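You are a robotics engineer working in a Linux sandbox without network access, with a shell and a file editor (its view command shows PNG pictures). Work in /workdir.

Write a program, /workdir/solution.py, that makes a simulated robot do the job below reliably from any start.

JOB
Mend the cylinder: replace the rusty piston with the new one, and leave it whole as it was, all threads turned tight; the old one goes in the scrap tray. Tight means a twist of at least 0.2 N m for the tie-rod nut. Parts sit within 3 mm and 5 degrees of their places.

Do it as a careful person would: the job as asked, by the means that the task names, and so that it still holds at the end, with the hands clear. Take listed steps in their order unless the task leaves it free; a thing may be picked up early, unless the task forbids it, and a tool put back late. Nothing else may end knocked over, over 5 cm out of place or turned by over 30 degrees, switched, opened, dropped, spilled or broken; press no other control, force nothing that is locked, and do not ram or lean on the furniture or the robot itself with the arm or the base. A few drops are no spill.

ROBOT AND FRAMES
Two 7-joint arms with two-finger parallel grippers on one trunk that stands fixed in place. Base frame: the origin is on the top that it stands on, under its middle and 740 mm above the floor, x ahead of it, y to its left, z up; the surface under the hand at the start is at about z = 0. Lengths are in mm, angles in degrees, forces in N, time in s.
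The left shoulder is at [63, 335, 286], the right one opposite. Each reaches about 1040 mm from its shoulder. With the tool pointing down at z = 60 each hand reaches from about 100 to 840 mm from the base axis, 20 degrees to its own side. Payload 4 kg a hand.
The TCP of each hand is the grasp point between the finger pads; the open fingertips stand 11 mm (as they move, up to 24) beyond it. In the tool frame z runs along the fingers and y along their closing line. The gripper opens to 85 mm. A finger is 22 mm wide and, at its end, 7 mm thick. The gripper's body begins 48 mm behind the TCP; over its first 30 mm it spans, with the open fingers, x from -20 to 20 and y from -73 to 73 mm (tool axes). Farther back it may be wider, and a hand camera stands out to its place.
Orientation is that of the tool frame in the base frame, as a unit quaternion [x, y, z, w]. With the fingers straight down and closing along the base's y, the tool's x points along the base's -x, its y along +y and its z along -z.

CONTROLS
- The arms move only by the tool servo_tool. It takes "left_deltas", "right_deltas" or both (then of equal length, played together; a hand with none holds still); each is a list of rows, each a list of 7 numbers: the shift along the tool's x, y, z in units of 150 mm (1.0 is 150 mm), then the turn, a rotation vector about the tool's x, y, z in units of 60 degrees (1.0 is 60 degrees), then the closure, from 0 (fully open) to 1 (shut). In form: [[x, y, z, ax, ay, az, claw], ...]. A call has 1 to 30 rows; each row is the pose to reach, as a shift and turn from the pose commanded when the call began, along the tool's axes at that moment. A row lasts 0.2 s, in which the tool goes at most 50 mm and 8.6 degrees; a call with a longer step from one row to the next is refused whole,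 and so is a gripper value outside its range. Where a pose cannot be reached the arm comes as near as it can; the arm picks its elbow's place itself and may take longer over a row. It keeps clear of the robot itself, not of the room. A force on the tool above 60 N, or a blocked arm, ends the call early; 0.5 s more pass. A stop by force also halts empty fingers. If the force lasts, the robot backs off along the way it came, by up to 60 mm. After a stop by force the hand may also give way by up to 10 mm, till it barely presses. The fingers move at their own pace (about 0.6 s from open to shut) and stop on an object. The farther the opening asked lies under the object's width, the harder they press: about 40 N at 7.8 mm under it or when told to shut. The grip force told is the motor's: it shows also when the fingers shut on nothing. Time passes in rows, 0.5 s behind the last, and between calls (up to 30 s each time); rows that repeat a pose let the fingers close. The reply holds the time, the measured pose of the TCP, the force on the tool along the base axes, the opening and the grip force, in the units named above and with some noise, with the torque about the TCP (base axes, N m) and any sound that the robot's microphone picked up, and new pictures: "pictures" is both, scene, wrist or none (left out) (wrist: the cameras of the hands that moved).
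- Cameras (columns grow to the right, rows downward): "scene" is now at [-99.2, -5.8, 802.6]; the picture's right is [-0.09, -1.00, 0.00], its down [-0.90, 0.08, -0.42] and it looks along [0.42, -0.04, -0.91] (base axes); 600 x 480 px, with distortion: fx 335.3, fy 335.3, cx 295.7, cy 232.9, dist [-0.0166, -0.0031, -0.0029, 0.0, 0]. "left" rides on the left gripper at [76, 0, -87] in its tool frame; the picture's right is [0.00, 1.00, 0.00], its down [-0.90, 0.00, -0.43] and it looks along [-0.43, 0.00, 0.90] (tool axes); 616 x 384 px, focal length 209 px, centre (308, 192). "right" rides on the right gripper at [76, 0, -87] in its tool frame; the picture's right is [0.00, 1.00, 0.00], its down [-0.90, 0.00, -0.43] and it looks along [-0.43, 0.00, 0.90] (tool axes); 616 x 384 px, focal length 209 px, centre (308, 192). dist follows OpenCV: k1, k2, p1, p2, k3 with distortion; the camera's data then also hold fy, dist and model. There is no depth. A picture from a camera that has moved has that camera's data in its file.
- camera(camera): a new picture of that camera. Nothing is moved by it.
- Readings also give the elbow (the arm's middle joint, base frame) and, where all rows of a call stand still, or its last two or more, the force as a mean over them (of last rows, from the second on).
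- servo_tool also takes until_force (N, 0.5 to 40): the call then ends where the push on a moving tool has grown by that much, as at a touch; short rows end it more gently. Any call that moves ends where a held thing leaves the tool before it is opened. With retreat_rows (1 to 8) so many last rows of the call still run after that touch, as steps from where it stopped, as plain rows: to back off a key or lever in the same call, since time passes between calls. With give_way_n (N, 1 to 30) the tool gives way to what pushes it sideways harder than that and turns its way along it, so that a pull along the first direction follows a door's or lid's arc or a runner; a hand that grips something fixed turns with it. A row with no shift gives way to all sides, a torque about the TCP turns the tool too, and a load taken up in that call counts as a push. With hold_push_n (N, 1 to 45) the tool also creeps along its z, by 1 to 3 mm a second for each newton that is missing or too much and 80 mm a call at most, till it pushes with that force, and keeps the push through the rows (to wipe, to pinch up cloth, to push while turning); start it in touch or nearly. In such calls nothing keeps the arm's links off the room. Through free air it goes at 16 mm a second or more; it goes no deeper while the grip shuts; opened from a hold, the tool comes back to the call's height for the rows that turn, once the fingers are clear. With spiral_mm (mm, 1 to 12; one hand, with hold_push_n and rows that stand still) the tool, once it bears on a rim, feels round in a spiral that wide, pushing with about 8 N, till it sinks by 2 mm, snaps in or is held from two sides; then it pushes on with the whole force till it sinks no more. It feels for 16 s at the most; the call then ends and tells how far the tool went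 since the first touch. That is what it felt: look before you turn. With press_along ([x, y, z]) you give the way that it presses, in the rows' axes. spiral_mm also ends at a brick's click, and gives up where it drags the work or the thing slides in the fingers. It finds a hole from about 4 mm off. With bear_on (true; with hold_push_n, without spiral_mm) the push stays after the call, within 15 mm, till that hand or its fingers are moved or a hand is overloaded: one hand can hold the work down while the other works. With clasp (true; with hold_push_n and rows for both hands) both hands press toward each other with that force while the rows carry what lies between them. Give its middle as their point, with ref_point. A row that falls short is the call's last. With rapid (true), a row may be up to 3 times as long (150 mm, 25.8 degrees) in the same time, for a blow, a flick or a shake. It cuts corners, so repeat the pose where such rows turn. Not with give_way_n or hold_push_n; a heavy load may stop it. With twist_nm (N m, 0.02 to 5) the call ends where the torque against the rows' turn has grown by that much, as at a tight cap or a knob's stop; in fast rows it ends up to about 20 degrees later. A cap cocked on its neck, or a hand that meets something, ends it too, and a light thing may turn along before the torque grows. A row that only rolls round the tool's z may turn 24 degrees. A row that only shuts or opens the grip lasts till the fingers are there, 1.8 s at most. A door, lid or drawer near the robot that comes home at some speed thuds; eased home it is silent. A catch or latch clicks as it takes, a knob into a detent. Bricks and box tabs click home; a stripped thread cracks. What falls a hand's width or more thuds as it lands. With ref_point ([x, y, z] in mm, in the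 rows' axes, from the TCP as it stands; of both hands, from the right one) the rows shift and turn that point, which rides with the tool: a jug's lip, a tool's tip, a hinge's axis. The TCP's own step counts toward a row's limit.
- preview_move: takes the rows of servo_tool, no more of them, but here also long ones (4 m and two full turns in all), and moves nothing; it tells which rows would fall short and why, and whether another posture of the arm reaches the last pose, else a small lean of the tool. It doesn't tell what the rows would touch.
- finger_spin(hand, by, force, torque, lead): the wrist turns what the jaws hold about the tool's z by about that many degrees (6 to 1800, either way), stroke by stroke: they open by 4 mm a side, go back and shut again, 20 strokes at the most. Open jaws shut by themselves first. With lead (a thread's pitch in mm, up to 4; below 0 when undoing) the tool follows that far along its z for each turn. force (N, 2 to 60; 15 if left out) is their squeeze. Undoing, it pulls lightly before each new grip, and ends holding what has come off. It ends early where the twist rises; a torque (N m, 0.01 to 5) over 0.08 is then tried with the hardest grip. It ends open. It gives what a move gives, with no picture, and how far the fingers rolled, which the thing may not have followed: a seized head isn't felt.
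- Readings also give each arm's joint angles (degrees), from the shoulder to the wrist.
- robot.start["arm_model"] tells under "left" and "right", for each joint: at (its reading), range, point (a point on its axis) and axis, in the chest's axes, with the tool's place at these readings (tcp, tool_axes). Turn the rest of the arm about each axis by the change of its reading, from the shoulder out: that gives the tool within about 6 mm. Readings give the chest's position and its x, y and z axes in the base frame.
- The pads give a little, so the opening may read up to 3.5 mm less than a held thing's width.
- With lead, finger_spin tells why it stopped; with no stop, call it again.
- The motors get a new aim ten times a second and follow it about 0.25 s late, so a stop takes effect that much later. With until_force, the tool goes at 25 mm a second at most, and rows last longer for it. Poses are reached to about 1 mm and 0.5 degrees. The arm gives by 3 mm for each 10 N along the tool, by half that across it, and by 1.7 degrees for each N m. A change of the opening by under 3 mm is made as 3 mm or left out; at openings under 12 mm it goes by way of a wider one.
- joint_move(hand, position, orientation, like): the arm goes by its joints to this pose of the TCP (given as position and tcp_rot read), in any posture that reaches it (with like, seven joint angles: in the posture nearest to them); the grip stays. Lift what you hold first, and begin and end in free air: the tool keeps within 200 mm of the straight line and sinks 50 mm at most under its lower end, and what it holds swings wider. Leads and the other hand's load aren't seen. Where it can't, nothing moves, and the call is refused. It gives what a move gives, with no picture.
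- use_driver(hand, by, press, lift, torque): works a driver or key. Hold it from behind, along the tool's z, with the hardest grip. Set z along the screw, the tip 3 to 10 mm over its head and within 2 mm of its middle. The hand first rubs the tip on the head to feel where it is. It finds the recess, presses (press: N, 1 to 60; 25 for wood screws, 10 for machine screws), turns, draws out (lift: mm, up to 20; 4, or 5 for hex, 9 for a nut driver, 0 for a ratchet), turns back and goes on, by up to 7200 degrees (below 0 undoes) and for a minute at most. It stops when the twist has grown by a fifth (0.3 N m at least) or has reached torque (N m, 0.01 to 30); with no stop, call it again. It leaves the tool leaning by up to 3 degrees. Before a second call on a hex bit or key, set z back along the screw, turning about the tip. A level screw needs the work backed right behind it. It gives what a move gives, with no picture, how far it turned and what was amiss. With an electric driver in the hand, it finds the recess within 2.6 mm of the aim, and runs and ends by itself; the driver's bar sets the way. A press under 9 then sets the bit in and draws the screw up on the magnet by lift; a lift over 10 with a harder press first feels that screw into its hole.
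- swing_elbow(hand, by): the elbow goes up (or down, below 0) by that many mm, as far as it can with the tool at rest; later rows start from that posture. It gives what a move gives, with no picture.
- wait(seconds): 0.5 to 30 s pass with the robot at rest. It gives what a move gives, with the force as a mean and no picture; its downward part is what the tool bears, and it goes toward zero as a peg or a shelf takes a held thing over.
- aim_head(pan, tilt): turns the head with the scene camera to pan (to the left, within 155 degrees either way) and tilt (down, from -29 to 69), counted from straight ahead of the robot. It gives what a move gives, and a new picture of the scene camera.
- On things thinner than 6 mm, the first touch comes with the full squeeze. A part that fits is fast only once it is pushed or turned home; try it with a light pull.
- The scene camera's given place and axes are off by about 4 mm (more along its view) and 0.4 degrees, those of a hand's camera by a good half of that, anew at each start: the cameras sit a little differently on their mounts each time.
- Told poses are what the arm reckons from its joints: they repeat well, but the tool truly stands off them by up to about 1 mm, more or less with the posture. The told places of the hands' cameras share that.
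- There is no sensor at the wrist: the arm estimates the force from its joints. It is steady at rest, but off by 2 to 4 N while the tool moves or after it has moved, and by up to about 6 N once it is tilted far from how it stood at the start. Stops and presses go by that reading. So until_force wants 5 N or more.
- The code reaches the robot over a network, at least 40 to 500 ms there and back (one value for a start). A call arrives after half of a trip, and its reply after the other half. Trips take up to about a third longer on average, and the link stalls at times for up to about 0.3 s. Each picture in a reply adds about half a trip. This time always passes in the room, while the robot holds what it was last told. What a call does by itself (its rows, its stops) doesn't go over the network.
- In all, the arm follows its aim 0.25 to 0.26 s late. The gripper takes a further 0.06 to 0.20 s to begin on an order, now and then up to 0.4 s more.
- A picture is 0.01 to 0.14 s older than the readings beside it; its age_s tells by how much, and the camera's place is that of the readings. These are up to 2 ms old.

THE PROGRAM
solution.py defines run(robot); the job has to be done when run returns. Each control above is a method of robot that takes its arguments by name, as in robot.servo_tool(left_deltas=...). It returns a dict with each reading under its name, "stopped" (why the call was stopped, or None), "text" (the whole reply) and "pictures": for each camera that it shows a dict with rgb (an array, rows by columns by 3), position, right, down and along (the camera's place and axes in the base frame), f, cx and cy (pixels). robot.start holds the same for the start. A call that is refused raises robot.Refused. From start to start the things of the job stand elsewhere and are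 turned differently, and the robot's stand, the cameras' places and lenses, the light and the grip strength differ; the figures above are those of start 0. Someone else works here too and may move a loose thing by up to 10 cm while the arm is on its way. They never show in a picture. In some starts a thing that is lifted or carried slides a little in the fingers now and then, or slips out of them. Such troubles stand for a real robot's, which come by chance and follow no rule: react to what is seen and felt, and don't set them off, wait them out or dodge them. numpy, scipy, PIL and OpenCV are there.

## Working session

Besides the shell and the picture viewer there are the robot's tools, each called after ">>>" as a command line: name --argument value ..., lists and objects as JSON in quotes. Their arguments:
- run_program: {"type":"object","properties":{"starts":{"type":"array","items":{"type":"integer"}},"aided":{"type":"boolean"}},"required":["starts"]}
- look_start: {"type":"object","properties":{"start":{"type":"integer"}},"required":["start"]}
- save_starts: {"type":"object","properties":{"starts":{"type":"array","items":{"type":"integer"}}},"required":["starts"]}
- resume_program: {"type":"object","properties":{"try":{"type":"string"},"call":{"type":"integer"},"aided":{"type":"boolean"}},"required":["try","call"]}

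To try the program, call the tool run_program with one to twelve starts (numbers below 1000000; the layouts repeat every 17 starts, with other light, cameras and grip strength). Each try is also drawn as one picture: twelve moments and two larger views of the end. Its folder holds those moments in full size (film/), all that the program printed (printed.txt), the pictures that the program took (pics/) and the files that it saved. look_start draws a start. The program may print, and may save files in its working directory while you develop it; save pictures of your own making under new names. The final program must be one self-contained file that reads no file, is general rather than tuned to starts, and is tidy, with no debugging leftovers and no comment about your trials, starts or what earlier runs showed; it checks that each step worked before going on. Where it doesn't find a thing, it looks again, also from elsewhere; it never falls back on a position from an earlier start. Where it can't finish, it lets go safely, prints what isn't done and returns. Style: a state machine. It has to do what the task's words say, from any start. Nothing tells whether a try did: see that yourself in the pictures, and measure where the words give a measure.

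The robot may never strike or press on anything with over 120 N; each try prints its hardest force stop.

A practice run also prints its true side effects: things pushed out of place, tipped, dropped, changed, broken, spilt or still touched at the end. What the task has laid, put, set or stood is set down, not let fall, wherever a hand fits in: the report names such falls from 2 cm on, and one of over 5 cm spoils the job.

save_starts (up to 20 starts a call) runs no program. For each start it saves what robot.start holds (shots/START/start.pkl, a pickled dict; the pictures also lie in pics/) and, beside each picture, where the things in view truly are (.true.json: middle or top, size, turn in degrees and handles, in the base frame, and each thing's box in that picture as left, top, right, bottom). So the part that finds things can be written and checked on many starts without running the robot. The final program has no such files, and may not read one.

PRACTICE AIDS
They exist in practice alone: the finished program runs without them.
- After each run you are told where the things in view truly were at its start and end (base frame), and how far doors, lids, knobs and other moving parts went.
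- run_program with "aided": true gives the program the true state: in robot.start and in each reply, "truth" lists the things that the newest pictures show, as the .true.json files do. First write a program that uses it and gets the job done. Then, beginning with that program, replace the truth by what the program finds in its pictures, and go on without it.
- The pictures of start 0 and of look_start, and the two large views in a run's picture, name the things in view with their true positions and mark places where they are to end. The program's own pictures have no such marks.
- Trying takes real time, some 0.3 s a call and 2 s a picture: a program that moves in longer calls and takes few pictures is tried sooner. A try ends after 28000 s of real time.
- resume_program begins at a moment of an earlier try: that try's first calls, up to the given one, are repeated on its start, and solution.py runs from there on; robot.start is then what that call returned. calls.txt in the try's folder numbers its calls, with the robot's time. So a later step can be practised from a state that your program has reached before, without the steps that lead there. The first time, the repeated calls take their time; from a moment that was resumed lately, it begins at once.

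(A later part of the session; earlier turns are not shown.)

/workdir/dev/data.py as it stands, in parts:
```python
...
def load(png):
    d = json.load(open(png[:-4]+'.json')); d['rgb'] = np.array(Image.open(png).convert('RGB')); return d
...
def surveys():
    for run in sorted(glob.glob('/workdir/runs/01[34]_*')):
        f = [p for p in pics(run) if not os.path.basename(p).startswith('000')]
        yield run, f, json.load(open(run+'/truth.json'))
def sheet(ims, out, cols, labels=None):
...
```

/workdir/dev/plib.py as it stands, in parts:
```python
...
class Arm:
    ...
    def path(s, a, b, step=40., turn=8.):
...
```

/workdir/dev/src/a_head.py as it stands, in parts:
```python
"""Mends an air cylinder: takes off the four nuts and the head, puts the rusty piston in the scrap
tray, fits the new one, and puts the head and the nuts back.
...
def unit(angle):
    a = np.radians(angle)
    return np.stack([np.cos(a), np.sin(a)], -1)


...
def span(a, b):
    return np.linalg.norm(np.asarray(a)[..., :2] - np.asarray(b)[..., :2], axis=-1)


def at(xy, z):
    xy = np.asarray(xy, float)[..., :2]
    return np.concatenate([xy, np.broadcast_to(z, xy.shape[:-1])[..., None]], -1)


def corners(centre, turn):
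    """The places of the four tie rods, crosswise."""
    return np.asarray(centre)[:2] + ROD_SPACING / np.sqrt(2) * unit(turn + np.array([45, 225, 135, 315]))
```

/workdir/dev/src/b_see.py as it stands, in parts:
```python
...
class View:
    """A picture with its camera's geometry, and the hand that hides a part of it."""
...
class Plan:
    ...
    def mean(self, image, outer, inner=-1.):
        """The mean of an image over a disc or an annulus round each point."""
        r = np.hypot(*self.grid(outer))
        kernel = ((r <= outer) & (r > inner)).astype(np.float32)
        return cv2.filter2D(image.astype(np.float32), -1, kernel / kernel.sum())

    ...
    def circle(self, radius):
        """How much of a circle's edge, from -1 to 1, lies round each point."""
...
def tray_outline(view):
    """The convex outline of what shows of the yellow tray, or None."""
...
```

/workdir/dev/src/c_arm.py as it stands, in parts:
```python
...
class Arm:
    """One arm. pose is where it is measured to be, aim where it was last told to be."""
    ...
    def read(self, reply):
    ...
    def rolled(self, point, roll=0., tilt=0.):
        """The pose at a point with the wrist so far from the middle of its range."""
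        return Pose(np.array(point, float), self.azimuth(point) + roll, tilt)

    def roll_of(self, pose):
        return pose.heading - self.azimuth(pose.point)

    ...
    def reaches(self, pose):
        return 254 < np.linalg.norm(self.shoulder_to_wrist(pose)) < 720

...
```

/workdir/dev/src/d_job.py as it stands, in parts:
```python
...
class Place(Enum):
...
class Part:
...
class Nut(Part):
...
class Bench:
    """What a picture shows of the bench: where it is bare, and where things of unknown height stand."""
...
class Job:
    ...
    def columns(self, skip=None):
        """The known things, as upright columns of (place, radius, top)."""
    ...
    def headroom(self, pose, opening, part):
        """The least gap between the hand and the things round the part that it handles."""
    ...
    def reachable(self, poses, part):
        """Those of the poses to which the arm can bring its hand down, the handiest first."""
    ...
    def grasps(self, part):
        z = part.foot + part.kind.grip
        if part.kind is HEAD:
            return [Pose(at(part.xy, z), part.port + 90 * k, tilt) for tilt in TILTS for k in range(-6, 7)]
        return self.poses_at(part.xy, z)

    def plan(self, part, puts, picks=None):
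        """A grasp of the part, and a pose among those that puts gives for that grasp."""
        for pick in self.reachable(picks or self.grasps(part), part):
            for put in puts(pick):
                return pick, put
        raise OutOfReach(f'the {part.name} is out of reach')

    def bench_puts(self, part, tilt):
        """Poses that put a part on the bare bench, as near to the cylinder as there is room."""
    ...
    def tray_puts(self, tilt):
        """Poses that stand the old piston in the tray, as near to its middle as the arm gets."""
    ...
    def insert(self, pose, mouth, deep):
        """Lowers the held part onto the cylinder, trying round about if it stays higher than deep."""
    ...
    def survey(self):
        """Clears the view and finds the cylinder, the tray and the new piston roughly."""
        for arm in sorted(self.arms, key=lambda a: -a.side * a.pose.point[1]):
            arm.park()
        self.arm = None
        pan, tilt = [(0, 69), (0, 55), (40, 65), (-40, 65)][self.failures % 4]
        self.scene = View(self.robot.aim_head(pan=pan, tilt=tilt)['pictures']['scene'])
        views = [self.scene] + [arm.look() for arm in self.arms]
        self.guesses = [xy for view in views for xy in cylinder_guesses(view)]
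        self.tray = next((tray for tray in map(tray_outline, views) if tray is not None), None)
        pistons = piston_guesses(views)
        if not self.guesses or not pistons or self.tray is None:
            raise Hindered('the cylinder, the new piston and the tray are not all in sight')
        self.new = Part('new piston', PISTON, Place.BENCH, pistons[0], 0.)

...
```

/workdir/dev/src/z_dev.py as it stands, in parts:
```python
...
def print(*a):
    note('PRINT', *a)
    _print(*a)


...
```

```bash
cd /workdir; cat > dev/offline.py <<'E'
import sys, pickle, time; sys.path.insert(0,'/workdir/dev')
from data import *
src=''.join(open('/workdir/dev/src/'+f).read() for f in ('a_head.py','b_see.py','c_arm.py','d_job.py'))
import types
S=types.ModuleType('S'); sys.modules['S']=S; S.note=lambda *a:None; exec(compile(src,'sol','exec'),S.__dict__)
np.set_printoptions(precision=2, suppress=True, linewidth=200)
E
cat > /tmp/t.py <<'E'
exec(open('/workdir/dev/offline.py').read())
import cv2
S.Arm.can=lambda *a:True
class R: start=pickle.load(open('/workdir/shots/0/start.pkl','rb'))
ims=[];lab=[]
for run,f,T in surveys():
    t0=time.time()
    j=S.Job(R); v=S.View(load(f[0])); C=np.array(T['rusty piston']['centre'][:2])
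    j.tray=S.tray_outline(v); j.new=S.Part('n',S.PISTON,S.Place.BENCH,np.array(T['new piston']['centre'][:2]),0.)
    def strain(arm):
        def tilt(xy,z): return next((abs(t) for t in S.TILTS if arm.reaches(arm.rolled(S.at(xy,z),0,t))),60)
        return 3*max(tilt(xy,115) for xy in C+50*S.unit(np.arange(0,360,45)))+tilt(j.tray.mean((0,1)),67)+tilt(j.new.xy,67)+abs(S.span(C,arm.base)-420)/30
    j.arm=j.main=min(j.arms,key=strain); j.centre=C; j.turn=0
    j.nuts=[S.Nut('nut',S.NUT,S.Place.CYLINDER,xy,94,rod=xy) for xy in S.corners(C,0)]
    j.head=S.Part('head',S.HEAD,S.Place.CYLINDER,C,74,180); j.old=S.Part('o',S.PISTON,S.Place.CYLINDER,C,30)
    j.bench=S.Bench(v,C,j.columns())
    put=j.plan(j.head,lambda p:j.bench_puts(j.head,p.tilt))[1]; j.head.spot=put.point[:2]
    P=j.bench.plan; im=P.rgb.copy(); im[j.bench.room_map>0]*=[.7,1.2,.7]; im[j.bench.gap_map<0]*=[1.3,.6,.6]
    im=np.ascontiguousarray(np.clip(im,0,255).astype(np.uint8))
    def dot(xy,r,c):
        k=(xy-P.xy[0,0])/P.pitch; cv2.circle(im,(int(k[1]),int(k[0])),int(r/P.pitch),c,1)
    dot(j.head.spot,60,(255,0,0)); out=[]
    for n in j.nuts:
        p=next(j.bench_puts(n,0)); n.place=S.Place.BENCH; n.xy=p.point[:2]; n.foot=0; dot(n.xy,13,(0,0,255)); out.append(round(j.arm.roll_of(p)))
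    tp=j.plan(j.old,lambda p:j.tray_puts(p.tilt))[1]; dot(tp.point[:2],31,(0,0,0))
    pk=next(j.reachable(j.grasps(j.new),j.new),None)
    s=int(run.split('start')[1])%17
    print(s,j.main.name,[round(strain(a)) for a in j.arms],'head',j.head.spot,put.tilt,'nut rolls',out,'tray',tp.point[:2],tp.tilt,'piston',pk and (pk.tilt,round(j.arm.roll_of(pk)),round(j.headroom(pk,36,j.new))),'%.1fs'%(time.time()-t0))
    ims.append(im[::-1,::-1][70:330,20:-20]); lab.append(s)
sheet(ims,'/tmp/a.png',4,lab)
E
python3 /tmp/t.py
```

```text
0 left [2, 26] head [386.   9.] 0 nut rolls [-40, 0, -40, -80] tray [219.   148.86] 0 piston (0, 0, 29) 0.5s
1 left [4, 17] head [  74. -137.] 0 nut rolls [-40, 80, 40, -40] tray [260.5  108.25] 0 piston (0, 0, 22) 0.7s
2 right [127, 16] head [290.  91.] 0 nut rolls [0, 0, -40, -40] tray [179.3 -95.3] 0 piston (12, -40, 12) 0.5s
3 right [14, 12] head [ 266. -153.] 0 nut rolls [40, 40, -80, 0] tray [251.88 351.5 ] 0 piston (0, 0, 20) 0.4s
4 left [2, 4] head [362.  33.] 0 nut rolls [-80, 40, -80, 0] tray [185.43 114.  ] 0 piston (0, 40, 21) 0.3s
5 right [16, 5] head [ 314. -317.] 0 nut rolls [0, -80, 80, 40] tray [168.85 168.77] 0 piston (0, 0, 20) 0.3s
6 right [25, 13] head [ 252. -129.] 0 nut rolls [40, 40, -40, 0] tray [216.32 297.  ] 0 piston (-12, -40, 18) 0.6s
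7 right [14, 4] head [374.  33.] 0 nut rolls [0, 40, 40, 80] tray [226.67 197.67] 0 piston (0, 0, 53) 0.5s
8 left [16, 17] head [362.  -5.] 0 nut rolls [-40, 0, -40, -80] tray [176.77  56.59] 0 piston (12, -40, 23) 0.3s
9 left [5, 42] head [  98. -139.] 0 nut rolls [80, 80, -80, 0] tray [163.71  75.57] 0 piston (0, 0, 19) 0.4s
10 left [13, 24] head [ 266. -191.] 0 nut rolls [-80, -40, -40, 80] tray [297.71 287.57] 0 piston (0, 0, 41) 0.4s
11 left [14, 36] head [182.  45.] 0 nut rolls [0, 40, 80, 0] tray [238.71 182.29] 0 piston (0, 0, 40) 0.4s
12 left [1, 2] head [ 134. -143.] 0 nut rolls [40, -80, 0, 80] tray [297.3  215.22] 0 piston (0, 0, 48) 0.9s
13 left [3, 65] head [  36. -137.] 0 nut rolls [-40, -80, 80, 0] tray [154.79  68.  ] 0 piston (0, 0, 19) 0.8s
14 left [2, 16] head [  86. -135.] 0 nut rolls [0, 80, 40, 40] tray [234.64 162.  ] 0 piston (0, 0, 39) 0.7s
15 right [24, 14] head [ 84. 133.] 0 nut rolls [-80, -80, 0, 40] tray [234.   326.62] 0 piston (-12, 0, 18) 0.3s
16 right [13, 2] head [ 50. 121.] 0 nut rolls [40, 0, 0, -80] tray [240.26 233.16] 0 piston (0, 0, 65) 0.9s
```

View /tmp/a.png

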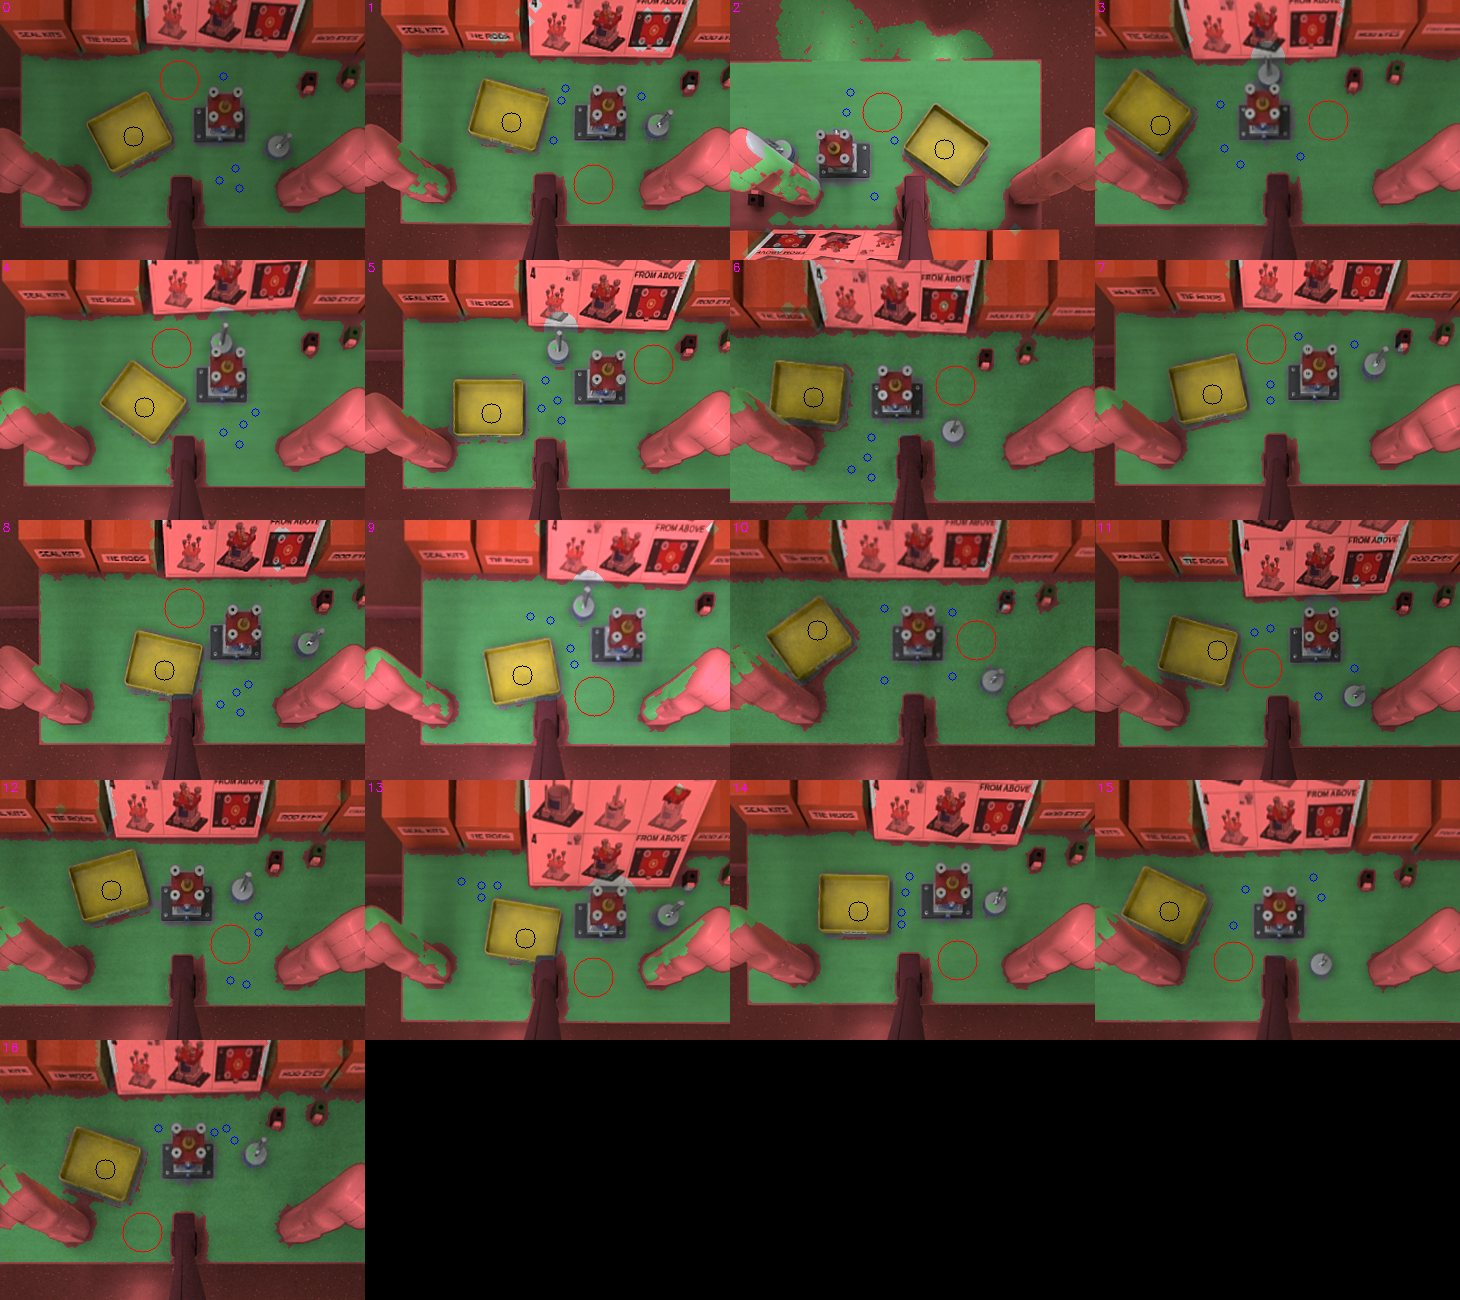

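>>> run_program --starts '[51,53,54]' --aided true

```text
start 51: the program ran to its end; ended at 1743 s after 860 calls; force stops 0; side effects: none; picture: runs/015_start51/film.png
truly, at the start (base frame, mm): new piston middle [184.0, -280.0, 50.0], turned 142.0 degrees; cylinder head middle [247.0, -111.0, 92.0], turned -90.0 degrees; tie-rod nut middle [223.0, -80.0, 108.0], turned -90.0 degrees; tie-rod nut middle [223.0, -142.0, 108.0], turned -90.0 degrees; tie-rod nut middle [285.0, -80.0, 108.0], turned -90.0 degrees; tie-rod nut middle [285.0, -142.0, 108.0], turned -90.0 degrees; rusty piston middle [254.0, -111.0, 80.0], turned -90.0 degrees; scrap tray top [224.0, 152.0, 4.0], turned -62.0 degrees; cylinder leaflet middle [582.0, -111.0, 133.0], turned -93.0 degrees; black solenoid middle [369.0, -371.0, 16.0], turned -93.0 degrees; green solenoid middle [389.0, -491.0, 16.0], turned -99.0 degrees; stock carton middle [599.0, -428.0, 50.0], turned -89.0 degrees; stock carton middle [599.0, 206.0, 45.0], turned -91.0 degrees
truly, at the end (base frame, mm): new piston middle [254.0, -110.0, 80.0], turned 155.0 degrees; cylinder head middle [246.0, -110.0, 92.0], turned -90.0 degrees; tie-rod nut middle [223.0, -80.0, 108.0], turned -89.0 degrees; tie-rod nut middle [223.0, -142.0, 108.0], turned -72.0 degrees; tie-rod nut middle [285.0, -80.0, 108.0], turned -17.0 degrees; tie-rod nut middle [138.0, -114.0, 11.0], turned 114.0 degrees; rusty piston middle [214.0, 155.0, 54.0], turned -72.0 degrees; scrap tray top [224.0, 152.0, 4.0], turned -62.0 degrees; green solenoid middle [389.0, -491.0, 16.0], turned -99.0 degrees; black solenoid middle [369.0, -371.0, 16.0], turned -93.0 degrees
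FIT_NUT: a nut does not get tight
FIT_NUT: the nut is not where it was
SEARCH: the nut is not to be found
FIT_NUT: the nut is not where it was
SEARCH: the nut is not to be found
SEARCH: the nut is not to be found
Not done: SEARCH

start 53: the program ran to its end; ended at 1734 s after 953 calls; force stops 0; side effects: none; picture: runs/015_start53/film.png
truly, at the start (base frame, mm): new piston middle [171.0, 392.0, 50.0], turned 16.0 degrees; cylinder head middle [153.0, 211.0, 92.0], turned 90.0 degrees; tie-rod nut middle [177.0, 180.0, 108.0], turned 90.0 degrees; tie-rod nut middle [177.0, 242.0, 108.0], turned 90.0 degrees; tie-rod nut middle [115.0, 180.0, 108.0], turned 90.0 degrees; tie-rod nut middle [115.0, 242.0, 108.0], turned 90.0 degrees; rusty piston middle [146.0, 211.0, 80.0], turned 90.0 degrees; scrap tray top [183.0, -94.0, 4.0], turned 54.0 degrees; scrap tray middle [183.0, -94.0, 15.0], turned 54.0 degrees
truly, at the end (base frame, mm): new piston middle [146.0, 211.0, 80.0], turned 96.0 degrees; cylinder head middle [153.0, 211.0, 92.0], turned 90.0 degrees; tie-rod nut middle [177.0, 180.0, 116.0], turned 176.0 degrees; tie-rod nut middle [177.0, 242.0, 108.0], turned 166.0 degrees; tie-rod nut middle [115.0, 180.0, 108.0], turned 108.0 degrees; tie-rod nut middle [115.0, 242.0, 108.0], turned 101.0 degrees; rusty piston middle [179.0, -97.0, 54.0], turned 72.0 degrees; scrap tray top [183.0, -94.0, 4.0], turned 54.0 degrees
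FIT_PISTON: the new piston has slid in the fingers
FIT_HEAD: the head has slid in the fingers
FIT_HEAD: the head has slid in the fingers
FIT_NUT: the nut has slid in the fingers
FIT_NUT: the nut has slid in the fingers
FIT_NUT: the nut has slid in the fingers
Not done: FIT_NUT

start 54: the program ran to its end; ended at 2206 s after 1039 calls; force stops 0; side effects: none; picture: runs/015_start54/film.png
truly, at the start (base frame, mm): new piston middle [384.0, 25.0, 50.0], turned -171.0 degrees; cylinder head middle [247.0, 39.0, 92.0], turned -90.0 degrees; tie-rod nut middle [223.0, 70.0, 108.0], turned -90.0 degrees; tie-rod nut middle [223.0, 8.0, 108.0], turned -90.0 degrees; tie-rod nut middle [285.0, 70.0, 108.0], turned -90.0 degrees; tie-rod nut middle [285.0, 8.0, 108.0], turned -90.0 degrees; rusty piston middle [254.0, 39.0, 80.0], turned -90.0 degrees; scrap tray top [274.0, 376.0, 4.0], turned -127.0 degrees; cylinder leaflet middle [541.0, 40.0, 133.0], turned -89.0 degrees; stock carton middle [599.0, 536.0, 60.0], turned -90.0 degrees; scrap tray middle [274.0, 376.0, 15.0], turned -127.0 degrees; stock carton middle [599.0, 356.0, 45.0], turned -91.0 degrees; black solenoid middle [369.0, -221.0, 16.0], turned -93.0 degrees
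truly, at the end (base frame, mm): new piston middle [254.0, 40.0, 80.0], turned -156.0 degrees; cylinder head middle [246.0, 40.0, 92.0], turned -90.0 degrees; tie-rod nut middle [160.0, -70.0, 14.0], turned 124.0 degrees; tie-rod nut middle [202.0, 176.0, 14.0], turned -111.0 degrees; tie-rod nut middle [285.0, 70.0, 108.0], turned -102.0 degrees; tie-rod nut middle [338.0, 160.0, 14.0], turned -159.0 degrees; rusty piston middle [279.0, 380.0, 54.0], turned -79.0 degrees; scrap tray top [274.0, 376.0, 4.0], turned -127.0 degrees; scrap tray middle [274.0, 376.0, 15.0], turned -127.0 degrees; green solenoid middle [389.0, -341.0, 16.0], turned -99.0 degrees
SCRAP_PISTON: the piston can not be brought over the tray
FIT_HEAD: the head has slid in the fingers
FIT_HEAD: the head is not where it was
FIT_NUT: a nut does not get tight
FIT_NUT: a nut does not get tight
FIT_NUT: a nut does not get tight
Not done: FIT_NUT
```

```bash
cd /workdir; for r in runs/015_*; do echo == $r; grep '^#' $r/log.txt | cut -c1-150 | awk '{printf "%s | ", substr($0,3)} /STATE/{printf "\n"}' | cut -c1-420; done
```

```text
== runs/015_start51
STATE SURVEY | 
STATE MEASURE | 
calibrated [ 0.49  0.32 -1.32 -0.03 -0.   -0.11] [ 254.53 -111.72] 0.38 0.16 -179.62 | STATE REMOVE_NUT | 
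STATE REMOVE_NUT | 
STATE REMOVE_NUT | 
STATE REMOVE_NUT | 
STATE REMOVE_HEAD | 
STATE SCRAP_PISTON | 
tray depth 56.64 | STATE FIT_PISTON | 
hold [[ 0.6  -0.13]] | hold now [[ 0.79 -0.54]] | STATE FIT_HEAD | 
hold [[ 0.23 -0.07] [ 0.21 -0.47]] | hold now [[ 0.59  0.01] [ 0.42 -0.53]] | head seen (array([ 254.23, -111.69]), -179.549896510979) | STATE FIT_NUT | 
hold [[-1.1   0.06]] | hold now [[-1.26 -0.09]] | twist 0.02 702.56 | twist 0.0 398.67 | twist 0.05 -42.9 | twist 0.1 -104.75 | twist 0.0 -152.51 | twist 0.01 -260.75 | twist 0.02 -307.4 | twist -0.01 -355.26 | twist 0.03 -395.86 | twist -0.03 -439.41 | twist 0.08 -506.68 | twist 0.14 -572.21 | twist 0.0 -621.66 | twist 0.03 -685.05 | twist 0.13 -739.08 | twist -0.07 -789.04 | twist -0.03 -811.98 | twist 0.07 -871.55
STATE FIT_NUT | 
twist 0.02 -64.22 | twist 0.01 -113.18 | twist 0.14 -179.54 | twist 0.23 -225.5 | STATE FIT_NUT | 
hold [[ 0.09 -0.09]] | hold now [[-0.28 -0.08]] | twist 0.14 -10.34 | twist -0.02 -30.71 | twist -0.07 -48.54 | twist 0.09 -66.06 | twist 0.05 -85.9 | twist 0.23 -137.26 | STATE FIT_NUT | 
hold [[ 0.11 -0.26]] | hold now [[-0.04 -0.01]] | twist 0.34 -4.89 | STATE FIT_NUT | 
PRINT FIT_NUT: the nut is not where it was | STATE SEARCH | 
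STATE SEARCH | 
PRINT SEARCH: the nut is not to be found | STATE SEARCH | 
STATE SEARCH | 
STATE FIT_NUT | 
PRINT FIT_NUT: the nut is not where it was | STATE SEARCH | 
STATE SEARCH | 
PRINT SEARCH: the nut is not to be found | STATE SEARCH | 
STATE SEARCH | 
PRINT SEARCH: the nut is not to be found | PRINT Not done: SEARCH | 
== runs/015_start53
STATE SURVEY | 
STATE MEASURE | 
calibrated [ 3.03 -0.35 -1.76  0.05  0.04 -0.02] [146.48 209.93] -0.07 0.09 -0.07 | STATE REMOVE_NUT | 
STATE REMOVE_NUT | 
STATE REMOVE_NUT | 
STATE REMOVE_NUT | 
STATE REMOVE_HEAD | 
STATE SCRAP_PISTON | 
tray depth 74.93 | STATE FIT_PISTON | 
hold [[ 1.06 -0.63]] | hold now None | PRINT FIT_PISTON: the new piston has slid in the fingers | STATE FIT_PISTON | 
STATE FIT_PISTON | 
hold [[-0.21 -0.74]] | hold now [[-0.51  0.11]] | STATE FIT_HEAD | 
hold [[-0.31 -1.19] [-0.32 -1.11]] | hold now [[ 0.6  -0.82] [ 0.74 -1.32]] | PRINT FIT_HEAD: the head has slid in the fingers | STATE FIT_HEAD | 
STATE FIT_HEAD | 
hold [[ 0.15 -1.3 ] [ 0.22 -0.85]] | hold now [[ 1.16 -1.4 ] [ 1.26 -1.33]] | PRINT FIT_HEAD: the head has slid in the fingers | STATE FIT_HEAD | 
STATE FIT_HEAD | 
hold [[-0.02 -1.21] [-0.28 -0.73]] | hold now [[ 0.91 -0.83] [ 0.52 -0.66]] | head seen None | STATE FIT_NUT | 
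hold [[ 0.65 -1.49]] | hold now [[-0.  -1.1]] | twist 0.02 1112.93 | twist -0.02 -25.49 | twist 0.09 -78.14 | twist 0.0 -106.76 | twist 0.17 -173.7 | twist 0.06 -210.55 | twist 0.18 -278.57 | twist 0.07 -313.98 | twist 0.36 -359.78 | STATE FIT_NUT | 
hold [[-0.04 -0.47]] | hold now [[0.49 0.41]] | twist -0.08 31.3 | twist 0.3 -33.75 | STATE FIT_NUT | 
hold [[-0.2  -0.93]] | hold now [[ 0.34 -1.42]] | twist -0.04 704.34 | twist 0.01 -26.52 | twist 0.08 -39.12 | twist -0.08 -85.67 | twist -0.12 -95.9 | twist 0.09 -143.42 | twist 0.04 -157.54 | twist 0.3 -174.35 | STATE FIT_NUT | 
hold [[ 0.21 -0.75]] | hold now [[0.32 0.28]] | PRINT FIT_NUT: the nut has slid in the fingers | STATE FIT_NUT | 
STATE FIT_NUT | 
hold [[-0.08 -1.24]] | hold now [[-0.68  0.23]] | PRINT FIT_NUT: the nut has slid in the fingers | STATE FIT_NUT | 
STATE FIT_NUT | 
hold [[ 0.01 -0.77]] | hold now [[-0.21  0.32]] | PRINT FIT_NUT: the nut has slid in the fingers | PRINT Not done: FIT_NUT | 
== runs/015_start54
STATE SURVEY | 
STATE MEASURE | 
calibrated [ 0.58 -1.61  4.39 -0.32  0.19  0.1 ] [253.3   39.78] 0.08 0.11 -179.92 | STATE REMOVE_NUT | 
STATE REMOVE_NUT | 
STATE REMOVE_NUT | 
STATE REMOVE_NUT | 
STATE REMOVE_HEAD | 
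STATE SCRAP_PISTON | 
tray depth 32.15 | tray depth 31.13 | tray depth 32.15 | tray depth 32.15 | PRINT SCRAP_PISTON: the piston can not be brought over the tray | STATE SCRAP_PISTON | 
STATE SCRAP_PISTON | 
hold [[0.3  1.01]] | tray depth 44.97 | STATE FIT_PISTON | 
hold [[-0.4  0.3]] | hold now [[0.09 0.72]] | STATE FIT_HEAD | 
hold [[ 0.28  0.58] [-0.06  0.45]] | hold now [[4.08 3.38] [1.29 1.07]] | PRINT FIT_HEAD: the head has slid in the fingers | STATE FIT_HEAD | 
STATE FIT_HEAD | 
PRINT FIT_HEAD: the head is not where it was | STATE SEARCH | 
STATE SEARCH | 
STATE FIT_HEAD | 
hold [[1.45 1.07] [0.5  0.22]] | hold now [[1.45 1.78] [0.43 0.64]] | head seen None | STATE FIT_NUT | 
hold [[-0.65  0.33]] | hold now [[-0.38 -0.21]] | twist -0.03 -8.51 | twist 0.0 -36.57 | twist 0.11 -92.15 | twist -0.04 -121.07 | twist 0.0 -153.3 | twist 0.01 -189.71 | twist 0.04 -226.67 | twist 0.03 -411.59 | twist 0.06 -475.27 | twist 0.04 -514.35 | twist 0.1 -576.14 | twist 0.0 -622.5 | twist -0.02 -674.15 | twist 0.14 -713.03 | twist 0.0 -768.95 | twist 0.12 -832.27 | twist -0.08 -893.69 | twist 0.1 -955.48 | 
STATE FIT_NUT | 
twist 0.01 -49.67 | twist 0.03 -116.4 | twist 0.16 -182.31 | twist 0.04 -228.17 | twist 0.07 -291.82 | twist 0.04 -356.92 | twist 0.14 -402.53 | twist 0.03 -451.59 | twist 0.03 -516.44 | twist 0.15 -564.56 | twist 0.04 -592.84 | twist 0.05 -637.56 | twist 0.14 -674.48 | twist -0.05 -721.02 | twist 0.12 -786.34 | twist -0.11 -851.43 | twist -0.07 -896.87 | twist 0.15 -965.28 | twist 0.0 -1009.98 | twist 0.16 -1074.24 
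STATE FIT_NUT | 
twist 0.1 -65.68 | twist 0.08 -115.01 | twist 0.05 -181.52 | twist 0.06 -225.62 | twist 0.0 -270.31 | twist 0.02 -317.22 | twist 0.07 -397.46 | twist 0.17 -445.98 | twist -0.14 -512.71 | twist 0.11 -585.83 | twist 0.15 -613.78 | twist 0.1 -679.68 | twist 0.04 -746.92 | twist -0.15 -789.44 | twist -0.03 -868.82 | twist 0.01 -916.87 | twist 0.08 -996.44 | twist 0.16 -1044.62 | twist 0.14 -1110.41 | twist 0.02 -1158.92 
```

```bash
cd /workdir; f=runs/015_start51/log.txt; n=$(grep -n 'STATE FIT_NUT' $f | head -1 | cut -d: -f1); sed -n "$((n+12)),$((n+100))p" $f | grep -v '^  T' | sed -E 's/ q( -?[0-9]+){7}//; s/servo l //; s/the torque grew by the amount asked/TWIST/; s/the force on the tool changed by as much/TOUCH/' | cut -c1-190
```

```text
325 camera camera=left
# hold [[-1.1   0.06]]
326 t651.2 until_force=20 n=3 o=15 p 121.6 -160.5 36.3 h157.4 t-0.2 c-0.0 F 1.9 -1.0 -0.3 Mz 0.06 w 24.8 40.9  
327 t653.2  n=7 o=15 p 122.3 -159.8 169.4 h157.4 t-0.2 c-0.0 F 1.9 -1.5 -1.6 Mz 0.09 w 24.8 40.1  
328 t659.8  n=30 o=15 p 267.8 -93.3 168.3 h18.8 t-0.3 c0.5 F 0.2 -2.3 -1.1 Mz 0.08 w 24.8 40.5  
329 t661.1  n=4 o=15 p 285.1 -81.7 167.9 h48.4 t-0.2 c0.2 F -0.3 0.0 0.4 Mz -0.06 w 24.8 40.1  
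330 camera camera=left
# hold now [[-1.26 -0.09]]
331 t662.1  n=2 o=15 p 285.3 -81.1 129.1 h48.4 t-0.2 c0.2 F 1.4 -5.0 -0.7 Mz 0.12 w 24.8 40.1  
332 t662.9  n=1 o=15 p 285.1 -81.0 129.1 h48.9 t-0.2 c0.2 F 1.2 -4.2 0.9 Mz 0.05 w 24.8 40.4  
333 t663.6  n=1 o=15 p 285.1 -80.9 129.6 h48.9 t-0.2 c0.2 F 1.4 -3.6 0.8 Mz 0.04 w 24.8 40.5  
334 t664.4  n=1 o=15 p 285.0 -80.9 129.5 h48.9 t0.1 c-0.0 F 0.9 -1.8 0.6 Mz -0.1 w 24.8 40.3  
335 t665.1  n=1 o=15 p 284.8 -81.1 130.3 h48.3 t0.1 c-0.0 F 1.1 -1.1 0.2 Mz -0.18 w 24.8 40.4  
336 t665.9  n=1 o=15 p 286.0 -80.5 130.1 h48.8 t0.2 c-0.1 F -0.3 -2.1 -0.5 Mz 0.02 w 24.8 39.4  
337 t666.6  n=1 o=15 p 285.9 -80.4 129.9 h48.8 t0.2 c-0.1 F -0.3 -2.1 -0.4 Mz 0.03 w 24.8 40.4  
338 t667.4  n=1 o=15 p 285.1 -80.4 129.8 h48.8 t-0.2 c0.4 F 0.7 -2.9 -1.8 Mz 0.04 w 24.8 40.7  
339 t668.1  n=1 o=15 p 284.8 -80.6 130.7 h48.8 t0.2 c-0.1 F 0.8 -2.1 -0.1 Mz 0.06 w 24.8 40.9  
340 t670.0 until_force=7.0 n=7 o=15 p 286.1 -79.9 122.8 h48.9 t0.2 c-0.2 F 4.7 -0.8 1.3 Mz 0.2 w 24.8 39.7 stopped in row 7 (left hand): the force  
341 t673.6  n=11 o=15 p 285.1 -80.4 121.7 h-171.7 t-0.3 c0.1 F 3.7 0.4 3.1 Mz -0.03 w 24.5 38.9  
342 t675.1 until_force=7.0 n=6 o=15 p 285.1 -80.4 121.7 h-171.9 t-0.2 c0.1 F 2.1 -0.2 0.1 Mz -0.07 w 24.5 38.9 stopped in row 5 (left hand): the force  
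343 t679.3  n=13 o=34 p 284.5 -81.2 121.9 h49.3 t-0.3 c0.2 F -0.7 -2.5 -0.3 Mz 0.06 w 34.3 0.2  
344 t680.4  n=2 o=15 p 284.9 -81.3 122.0 h49.2 t-0.3 c0.2 F 0.8 -3.2 -0.3 Mz 0.05 w 25.2 41.2  
345 t684.0 twist_nm=0.3 n=11 o=15 p 286.5 -80.3 120.9 h-171.1 t-0.1 c0.0 F 1.3 1.0 0.3 Mz 0.17 w 25.2 41.1  
346 t688.2  n=13 o=34 p 285.0 -80.5 120.8 h49.4 t-0.1 c0.3 F 1.9 -1.8 0.8 Mz 0.13 w 33.9 0.0  
347 t689.4  n=2 o=15 p 285.4 -80.8 120.9 h49.3 t-0.1 c0.3 F 3.1 -2.8 0.3 Mz 0.12 w 24.8 38.9  
348 t693.0 twist_nm=0.3 n=11 o=15 p 286.1 -80.4 120.2 h-171.1 t0.1 c-0.1 F -0.2 2.2 -0.6 Mz 0.17 w 24.8 37.7  
349 t697.2  n=13 o=34 p 284.3 -80.8 120.6 h49.4 t-0.1 c0.4 F 0.0 -1.6 0.9 Mz 0.04 w 33.6 0.0  
350 t698.3  n=2 o=15 p 285.3 -81.3 120.6 h49.3 t-0.1 c0.2 F 1.2 -4.3 1.2 Mz 0.18 w 24.8 39.2  
351 t701.9 twist_nm=0.3 n=11 o=15 p 286.4 -80.1 119.8 h-170.9 t-0.1 c0.0 F 0.4 0.9 1.2 Mz 0.05 w 24.8 38.8  
352 t706.1  n=13 o=34 p 284.7 -81.3 119.4 h49.3 t-0.2 c0.2 F 0.1 -0.9 0.7 Mz 0.13 w 34.3 0.0  
353 t707.4  n=2 o=15 p 284.9 -81.3 119.2 h49.2 t-0.2 c0.2 F 1.1 -2.2 0.6 Mz 0.16 w 25.2 41.5  
354 t711.0 twist_nm=0.3 n=11 o=15 p 286.7 -80.0 118.1 h-171.1 t-0.1 c-0.1 F 1.6 1.1 0.1 Mz -0.06 w 25.2 40.9  
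355 t715.2  n=13 o=34 p 284.9 -81.2 118.7 h49.0 t-0.4 c0.3 F 1.2 -2.1 1.4 Mz 0.13 w 33.9 0.1  
356 t716.4  n=2 o=15 p 285.0 -81.2 118.7 h49.0 t-0.4 c0.3 F 1.2 -2.7 1.4 Mz 0.18 w 24.8 38.4  
357 t720.0 twist_nm=0.3 n=11 o=15 p 286.5 -80.2 117.7 h-171.1 t-0.1 c-0.1 F -0.6 1.3 -0.8 Mz -0.01 w 24.8 38.6  
358 t724.3  n=13 o=34 p 284.6 -81.5 117.8 h49.1 t-0.2 c0.4 F 0.5 0.0 0.7 Mz -0.02 w 33.6 0.1  
359 t725.7  n=2 o=15 p 284.6 -81.5 117.9 h49.0 t-0.2 c0.4 F 0.8 0.0 1.0 Mz -0.06 w 24.8 39.1  
360 t729.6 twist_nm=0.3 n=11 o=15 p 285.7 -79.4 117.4 h-83.5 t-0.3 c-0.1 F -0.9 1.0 -0.1 Mz 0.1 w 24.5 39.0 stopped in row 8 (left hand): the torque 
361 t731.5  n=6 o=34 p 285.6 -80.9 117.3 h-35.9 t0.2 c-0.2 F 0.6 -2.6 0.7 Mz 0.08 w 34.3 0.0  
362 t732.9  n=2 o=15 p 285.8 -80.5 117.3 h-35.9 t0.1 c-0.1 F 1.3 -0.9 0.3 Mz 0.18 w 25.2 40.9  
363 t736.6 twist_nm=0.5 n=16 o=15 p 285.8 -80.4 117.2 h-80.8 t0.2 c-0.0 F 0.6 -2.3 -0.7 Mz 0.14 w 25.2 41.1  
364 t739.2 wait l seconds=2.0 p 285.8 -80.4 117.2 h-80.8 t0.2 c-0.0 F 0.5 -2.3 -0.9 Mz 0.15 w 25.2 41.2  
365 t740.3  n=2 o=34 p 285.8 -80.4 117.1 h-80.8 t0.2 c-0.0 F 0.5 -2.4 -1.1 Mz 0.15 w 33.9 0.1  
366 t742.9 wait l seconds=2.0 p 285.8 -80.4 117.1 h-80.8 t0.2 c-0.0 F 0.5 -2.4 -1.1 Mz 0.13 w 33.9 0.0  
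# twist 0.02 702.56
367 t745.8  n=9 o=34 p 284.9 -81.2 117.7 h49.3 t-0.0 c-0.1 F -1.4 0.1 -1.4 Mz 0.1 w 33.9 0.0  
368 t747.1  n=2 o=15 p 285.2 -81.3 117.8 h49.2 t-0.0 c-0.1 F -0.1 -1.5 -1.5 Mz 0.1 w 24.5 37.5  
369 t750.7 twist_nm=0.3 n=11 o=15 p 286.4 -80.4 116.8 h-170.8 t-0.1 c0.4 F 0.2 1.4 -0.1 Mz 0.0 w 24.5 37.8  
370 t754.9  n=13 o=34 p 284.9 -80.9 116.5 h49.1 t-0.1 c-0.2 F 1.4 -1.9 0.9 Mz -0.07 w 34.3 0.0  
371 t756.2  n=2 o=15 p 285.2 -81.1 116.6 h49.1 t-0.1 c-0.2 F 1.5 -3.9 0.9 Mz -0.06 w 25.2 36.8  
372 t757.7 twist_nm=0.3 n=11 o=15 p 285.2 -80.8 116.3 h9.9 t0.1 c0.1 F 0.6 -2.1 1.7 Mz -0.18 w 25.2 36.9 stopped in row 4 (left hand): the torque 
373 t759.7  n=6 o=34 p 285.9 -80.6 116.8 h-35.9 t0.3 c0.1 F 0.2 1.2 -2.6 Mz 0.14 w 33.9 0.0  
374 t761.0  n=2 o=15 p 285.7 -80.6 116.7 h-35.7 t0.3 c0.1 F 0.5 0.7 -2.0 Mz 0.11 w 24.8 39.0  
375 t764.8 twist_nm=0.5 n=16 o=15 p 285.8 -80.5 116.6 h-81.0 t-0.1 c0.2 F -1.0 -0.1 -0.9 Mz 0.05 w 24.8 39.8  
376 t767.3 wait l seconds=2.0 p 285.8 -80.5 116.6 h-81.0 t-0.1 c0.2 F -0.7 0.0 -1.1 Mz 0.04 w 24.8 38.2  
377 t768.5  n=2 o=34 p 285.9 -80.5 116.5 h-81.0 t-0.1 c0.2 F -0.6 0.0 -1.2 Mz 0.06 w 33.6 0.0  
378 t771.0 wait l seconds=2.0 p 285.9 -80.5 116.5 h-81.0 t-0.1 c0.2 F -0.6 0.1 -1.3 Mz 0.04 w 33.6 0.1  
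# twist 0.0 398.67
379 t773.9  n=9 o=34 p 285.6 -80.8 116.6 h49.3 t0.2 c-0.2 F 1.3 -1.3 -0.3 Mz 0.13 w 33.6 0.1  
380 t775.1  n=2 o=15 p 285.7 -80.7 116.6 h49.3 t0.2 c-0.2 F 1.6 -1.5 -0.3 Mz 0.14 w 24.8 38.3  
381 t778.7 twist_nm=0.3 n=11 o=15 p 285.8 -80.3 115.6 h-170.8 t-0.4 c0.2 F 0.9 -2.2 0.0 Mz 0.18 w 24.5 37.8  
382 t782.8  n=13 o=34 p 285.3 -80.8 115.1 h49.0 t0.3 c-0.1 F -0.8 -0.5 -0.3 Mz 0.17 w 34.3 0.1  
383 t784.0  n=2 o=15 p 285.6 -80.7 116.1 h49.0 t0.3 c-0.1 F 0.0 0.1 -1.6 Mz 0.13 w 25.2 37.0  
384 t787.6 twist_nm=0.3 n=11 o=15 p 285.3 -80.7 115.4 h-149.0 t-0.3 c0.2 F 0.2 -1.5 -0.1 Mz -0.18 w 24.8 35.7 stopped in row 11 (left hand): the torqu 
385 t790.3  n=9 o=34 p 285.7 -79.5 114.4 h-36.0 t0.2 c0.1 F 1.9 -2.1 1.0 Mz 0.08 w 34.3 0.1  
386 t791.5  n=2 o=15 p 285.6 -80.3 115.1 h-36.1 t0.3 c-0.0 F -0.7 -2.8 0.8 Mz 0.08 w 25.2 40.7  
387 t794.4 twist_nm=0.5 n=15 o=15 p 285.7 -80.6 115.0 h-60.0 t-0.1 c-0.2 F 0.9 -0.4 0.6 Mz 0.04 w 24.8 39.3 stopped in row 9 (left hand): the torque 
388 t797.0 wait l seconds=2.0 p 285.8 -80.6 115.0 h-59.8 t-0.1 c-0.1 F 1.3 0.3 0.9 Mz 0.14 w 24.8 38.2  
389 t798.1  n=2 o=34 p 285.8 -80.6 114.9 h-59.8 t-0.1 c-0.1 F 1.9 0.2 0.4 Mz 0.09 w 34.3 0.1  
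390 t800.6 wait l seconds=2.0 p 285.8 -80.6 114.9 h-59.8 t-0.1 c-0.1 F 1.9 0.2 0.5 Mz 0.09 w 34.3 0.0  
# twist 0.05 -42.9
391 t803.3  n=8 o=34 p 285.3 -80.5 115.0 h49.0 t0.2 c-0.2 F -0.1 -0.6 -0.8 Mz -0.07 w 34.3 0.2  
392 t804.6  n=2 o=15 p 285.4 -80.5 114.9 h48.9 t0.2 c-0.4 F 0.0 -1.1 -1.1 Mz -0.09 w 25.2 41.4  
393 t805.9 twist_nm=0.3 n=11 o=15 p 285.7 -80.3 114.1 h31.9 t0.3 c0.2 F -0.9 -3.4 -1.2 Mz -0.11 w 24.5 39.6 stopped in row 3 (left hand): the torque 
394 t808.3  n=7 o=34 p 286.4 -80.7 115.3 h-35.6 t0.3 c-0.0 F -0.7 0.0 1.6 Mz 0.04 w 34.3 0.1  
395 t809.6  n=2 o=15 p 285.5 -80.4 114.9 h-35.5 t0.1 c0.1 F 0.2 1.8 1.1 Mz 0.05 w 25.2 37.2  
396 t815.0 twist_nm=0.5 n=16 o=15 p 285.6 -80.1 114.6 h-80.3 t-0.0 c0.0 F 1.1 -0.8 -0.4 Mz 0.21 w 25.2 37.1  
397 t817.5 wait l seconds=2.0 p 285.6 -80.1 114.6 h-80.5 t-0.0 c0.0 F 1.2 -0.9 -0.3 Mz 0.15 w 25.2 36.4  
398 t818.7  n=2 o=34 p 285.6 -80.1 114.6 h-80.5 t-0.0 c0.0 F 1.4 -0.8 -0.4 Mz 0.05 w 33.9 0.0  
399 t821.2 wait l seconds=2.0 p 285.6 -80.1 114.6 h-80.5 t-0.0 c0.0 F 1.4 -0.7 -0.4 Mz 0.05 w 33.9 0.1  
# twist 0.1 -104.75
400 t824.2  n=9 o=34 p 286.0 -80.5 114.7 h49.3 t-0.0 c-0.4 F 0.3 -0.7 0.3 Mz 0.2 w 33.9 0.1  
401 t825.5  n=2 o=15 p 285.9 -80.4 115.6 h49.4 t-0.0 c-0.4 F -1.2 -1.4 0.1 Mz 0.18 w 25.2 39.6  
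402 t826.8 twist_nm=0.3 n=11 o=15 p 286.3 -80.3 114.7 h27.2 t-0.2 c-0.1 F -0.9 0.4 0.2 Mz -0.01 w 24.8 38.0 stopped in row 3 (left hand): the torque 
403 t829.1  n=6 o=34 p 286.2 -80.1 115.2 h-36.1 t-0.0 c0.1 F 1.1 -0.8 0.6 Mz 0.01 w 34.3 0.0  
404 t830.5  n=2 o=15 p 285.8 -80.6 115.2 h-36.1 t-0.0 c0.0 F 0.4 -3.2 1.0 Mz 0.05 w 24.8 40.4  
405 t834.2 twist_nm=0.5 n=16 o=15 p 285.8 -80.6 115.0 h-62.4 t0.0 c-0.3 F -1.7 -0.7 -1.5 Mz 0.04 w 24.5 38.6 stopped in row 10 (left hand): the torqu 
```

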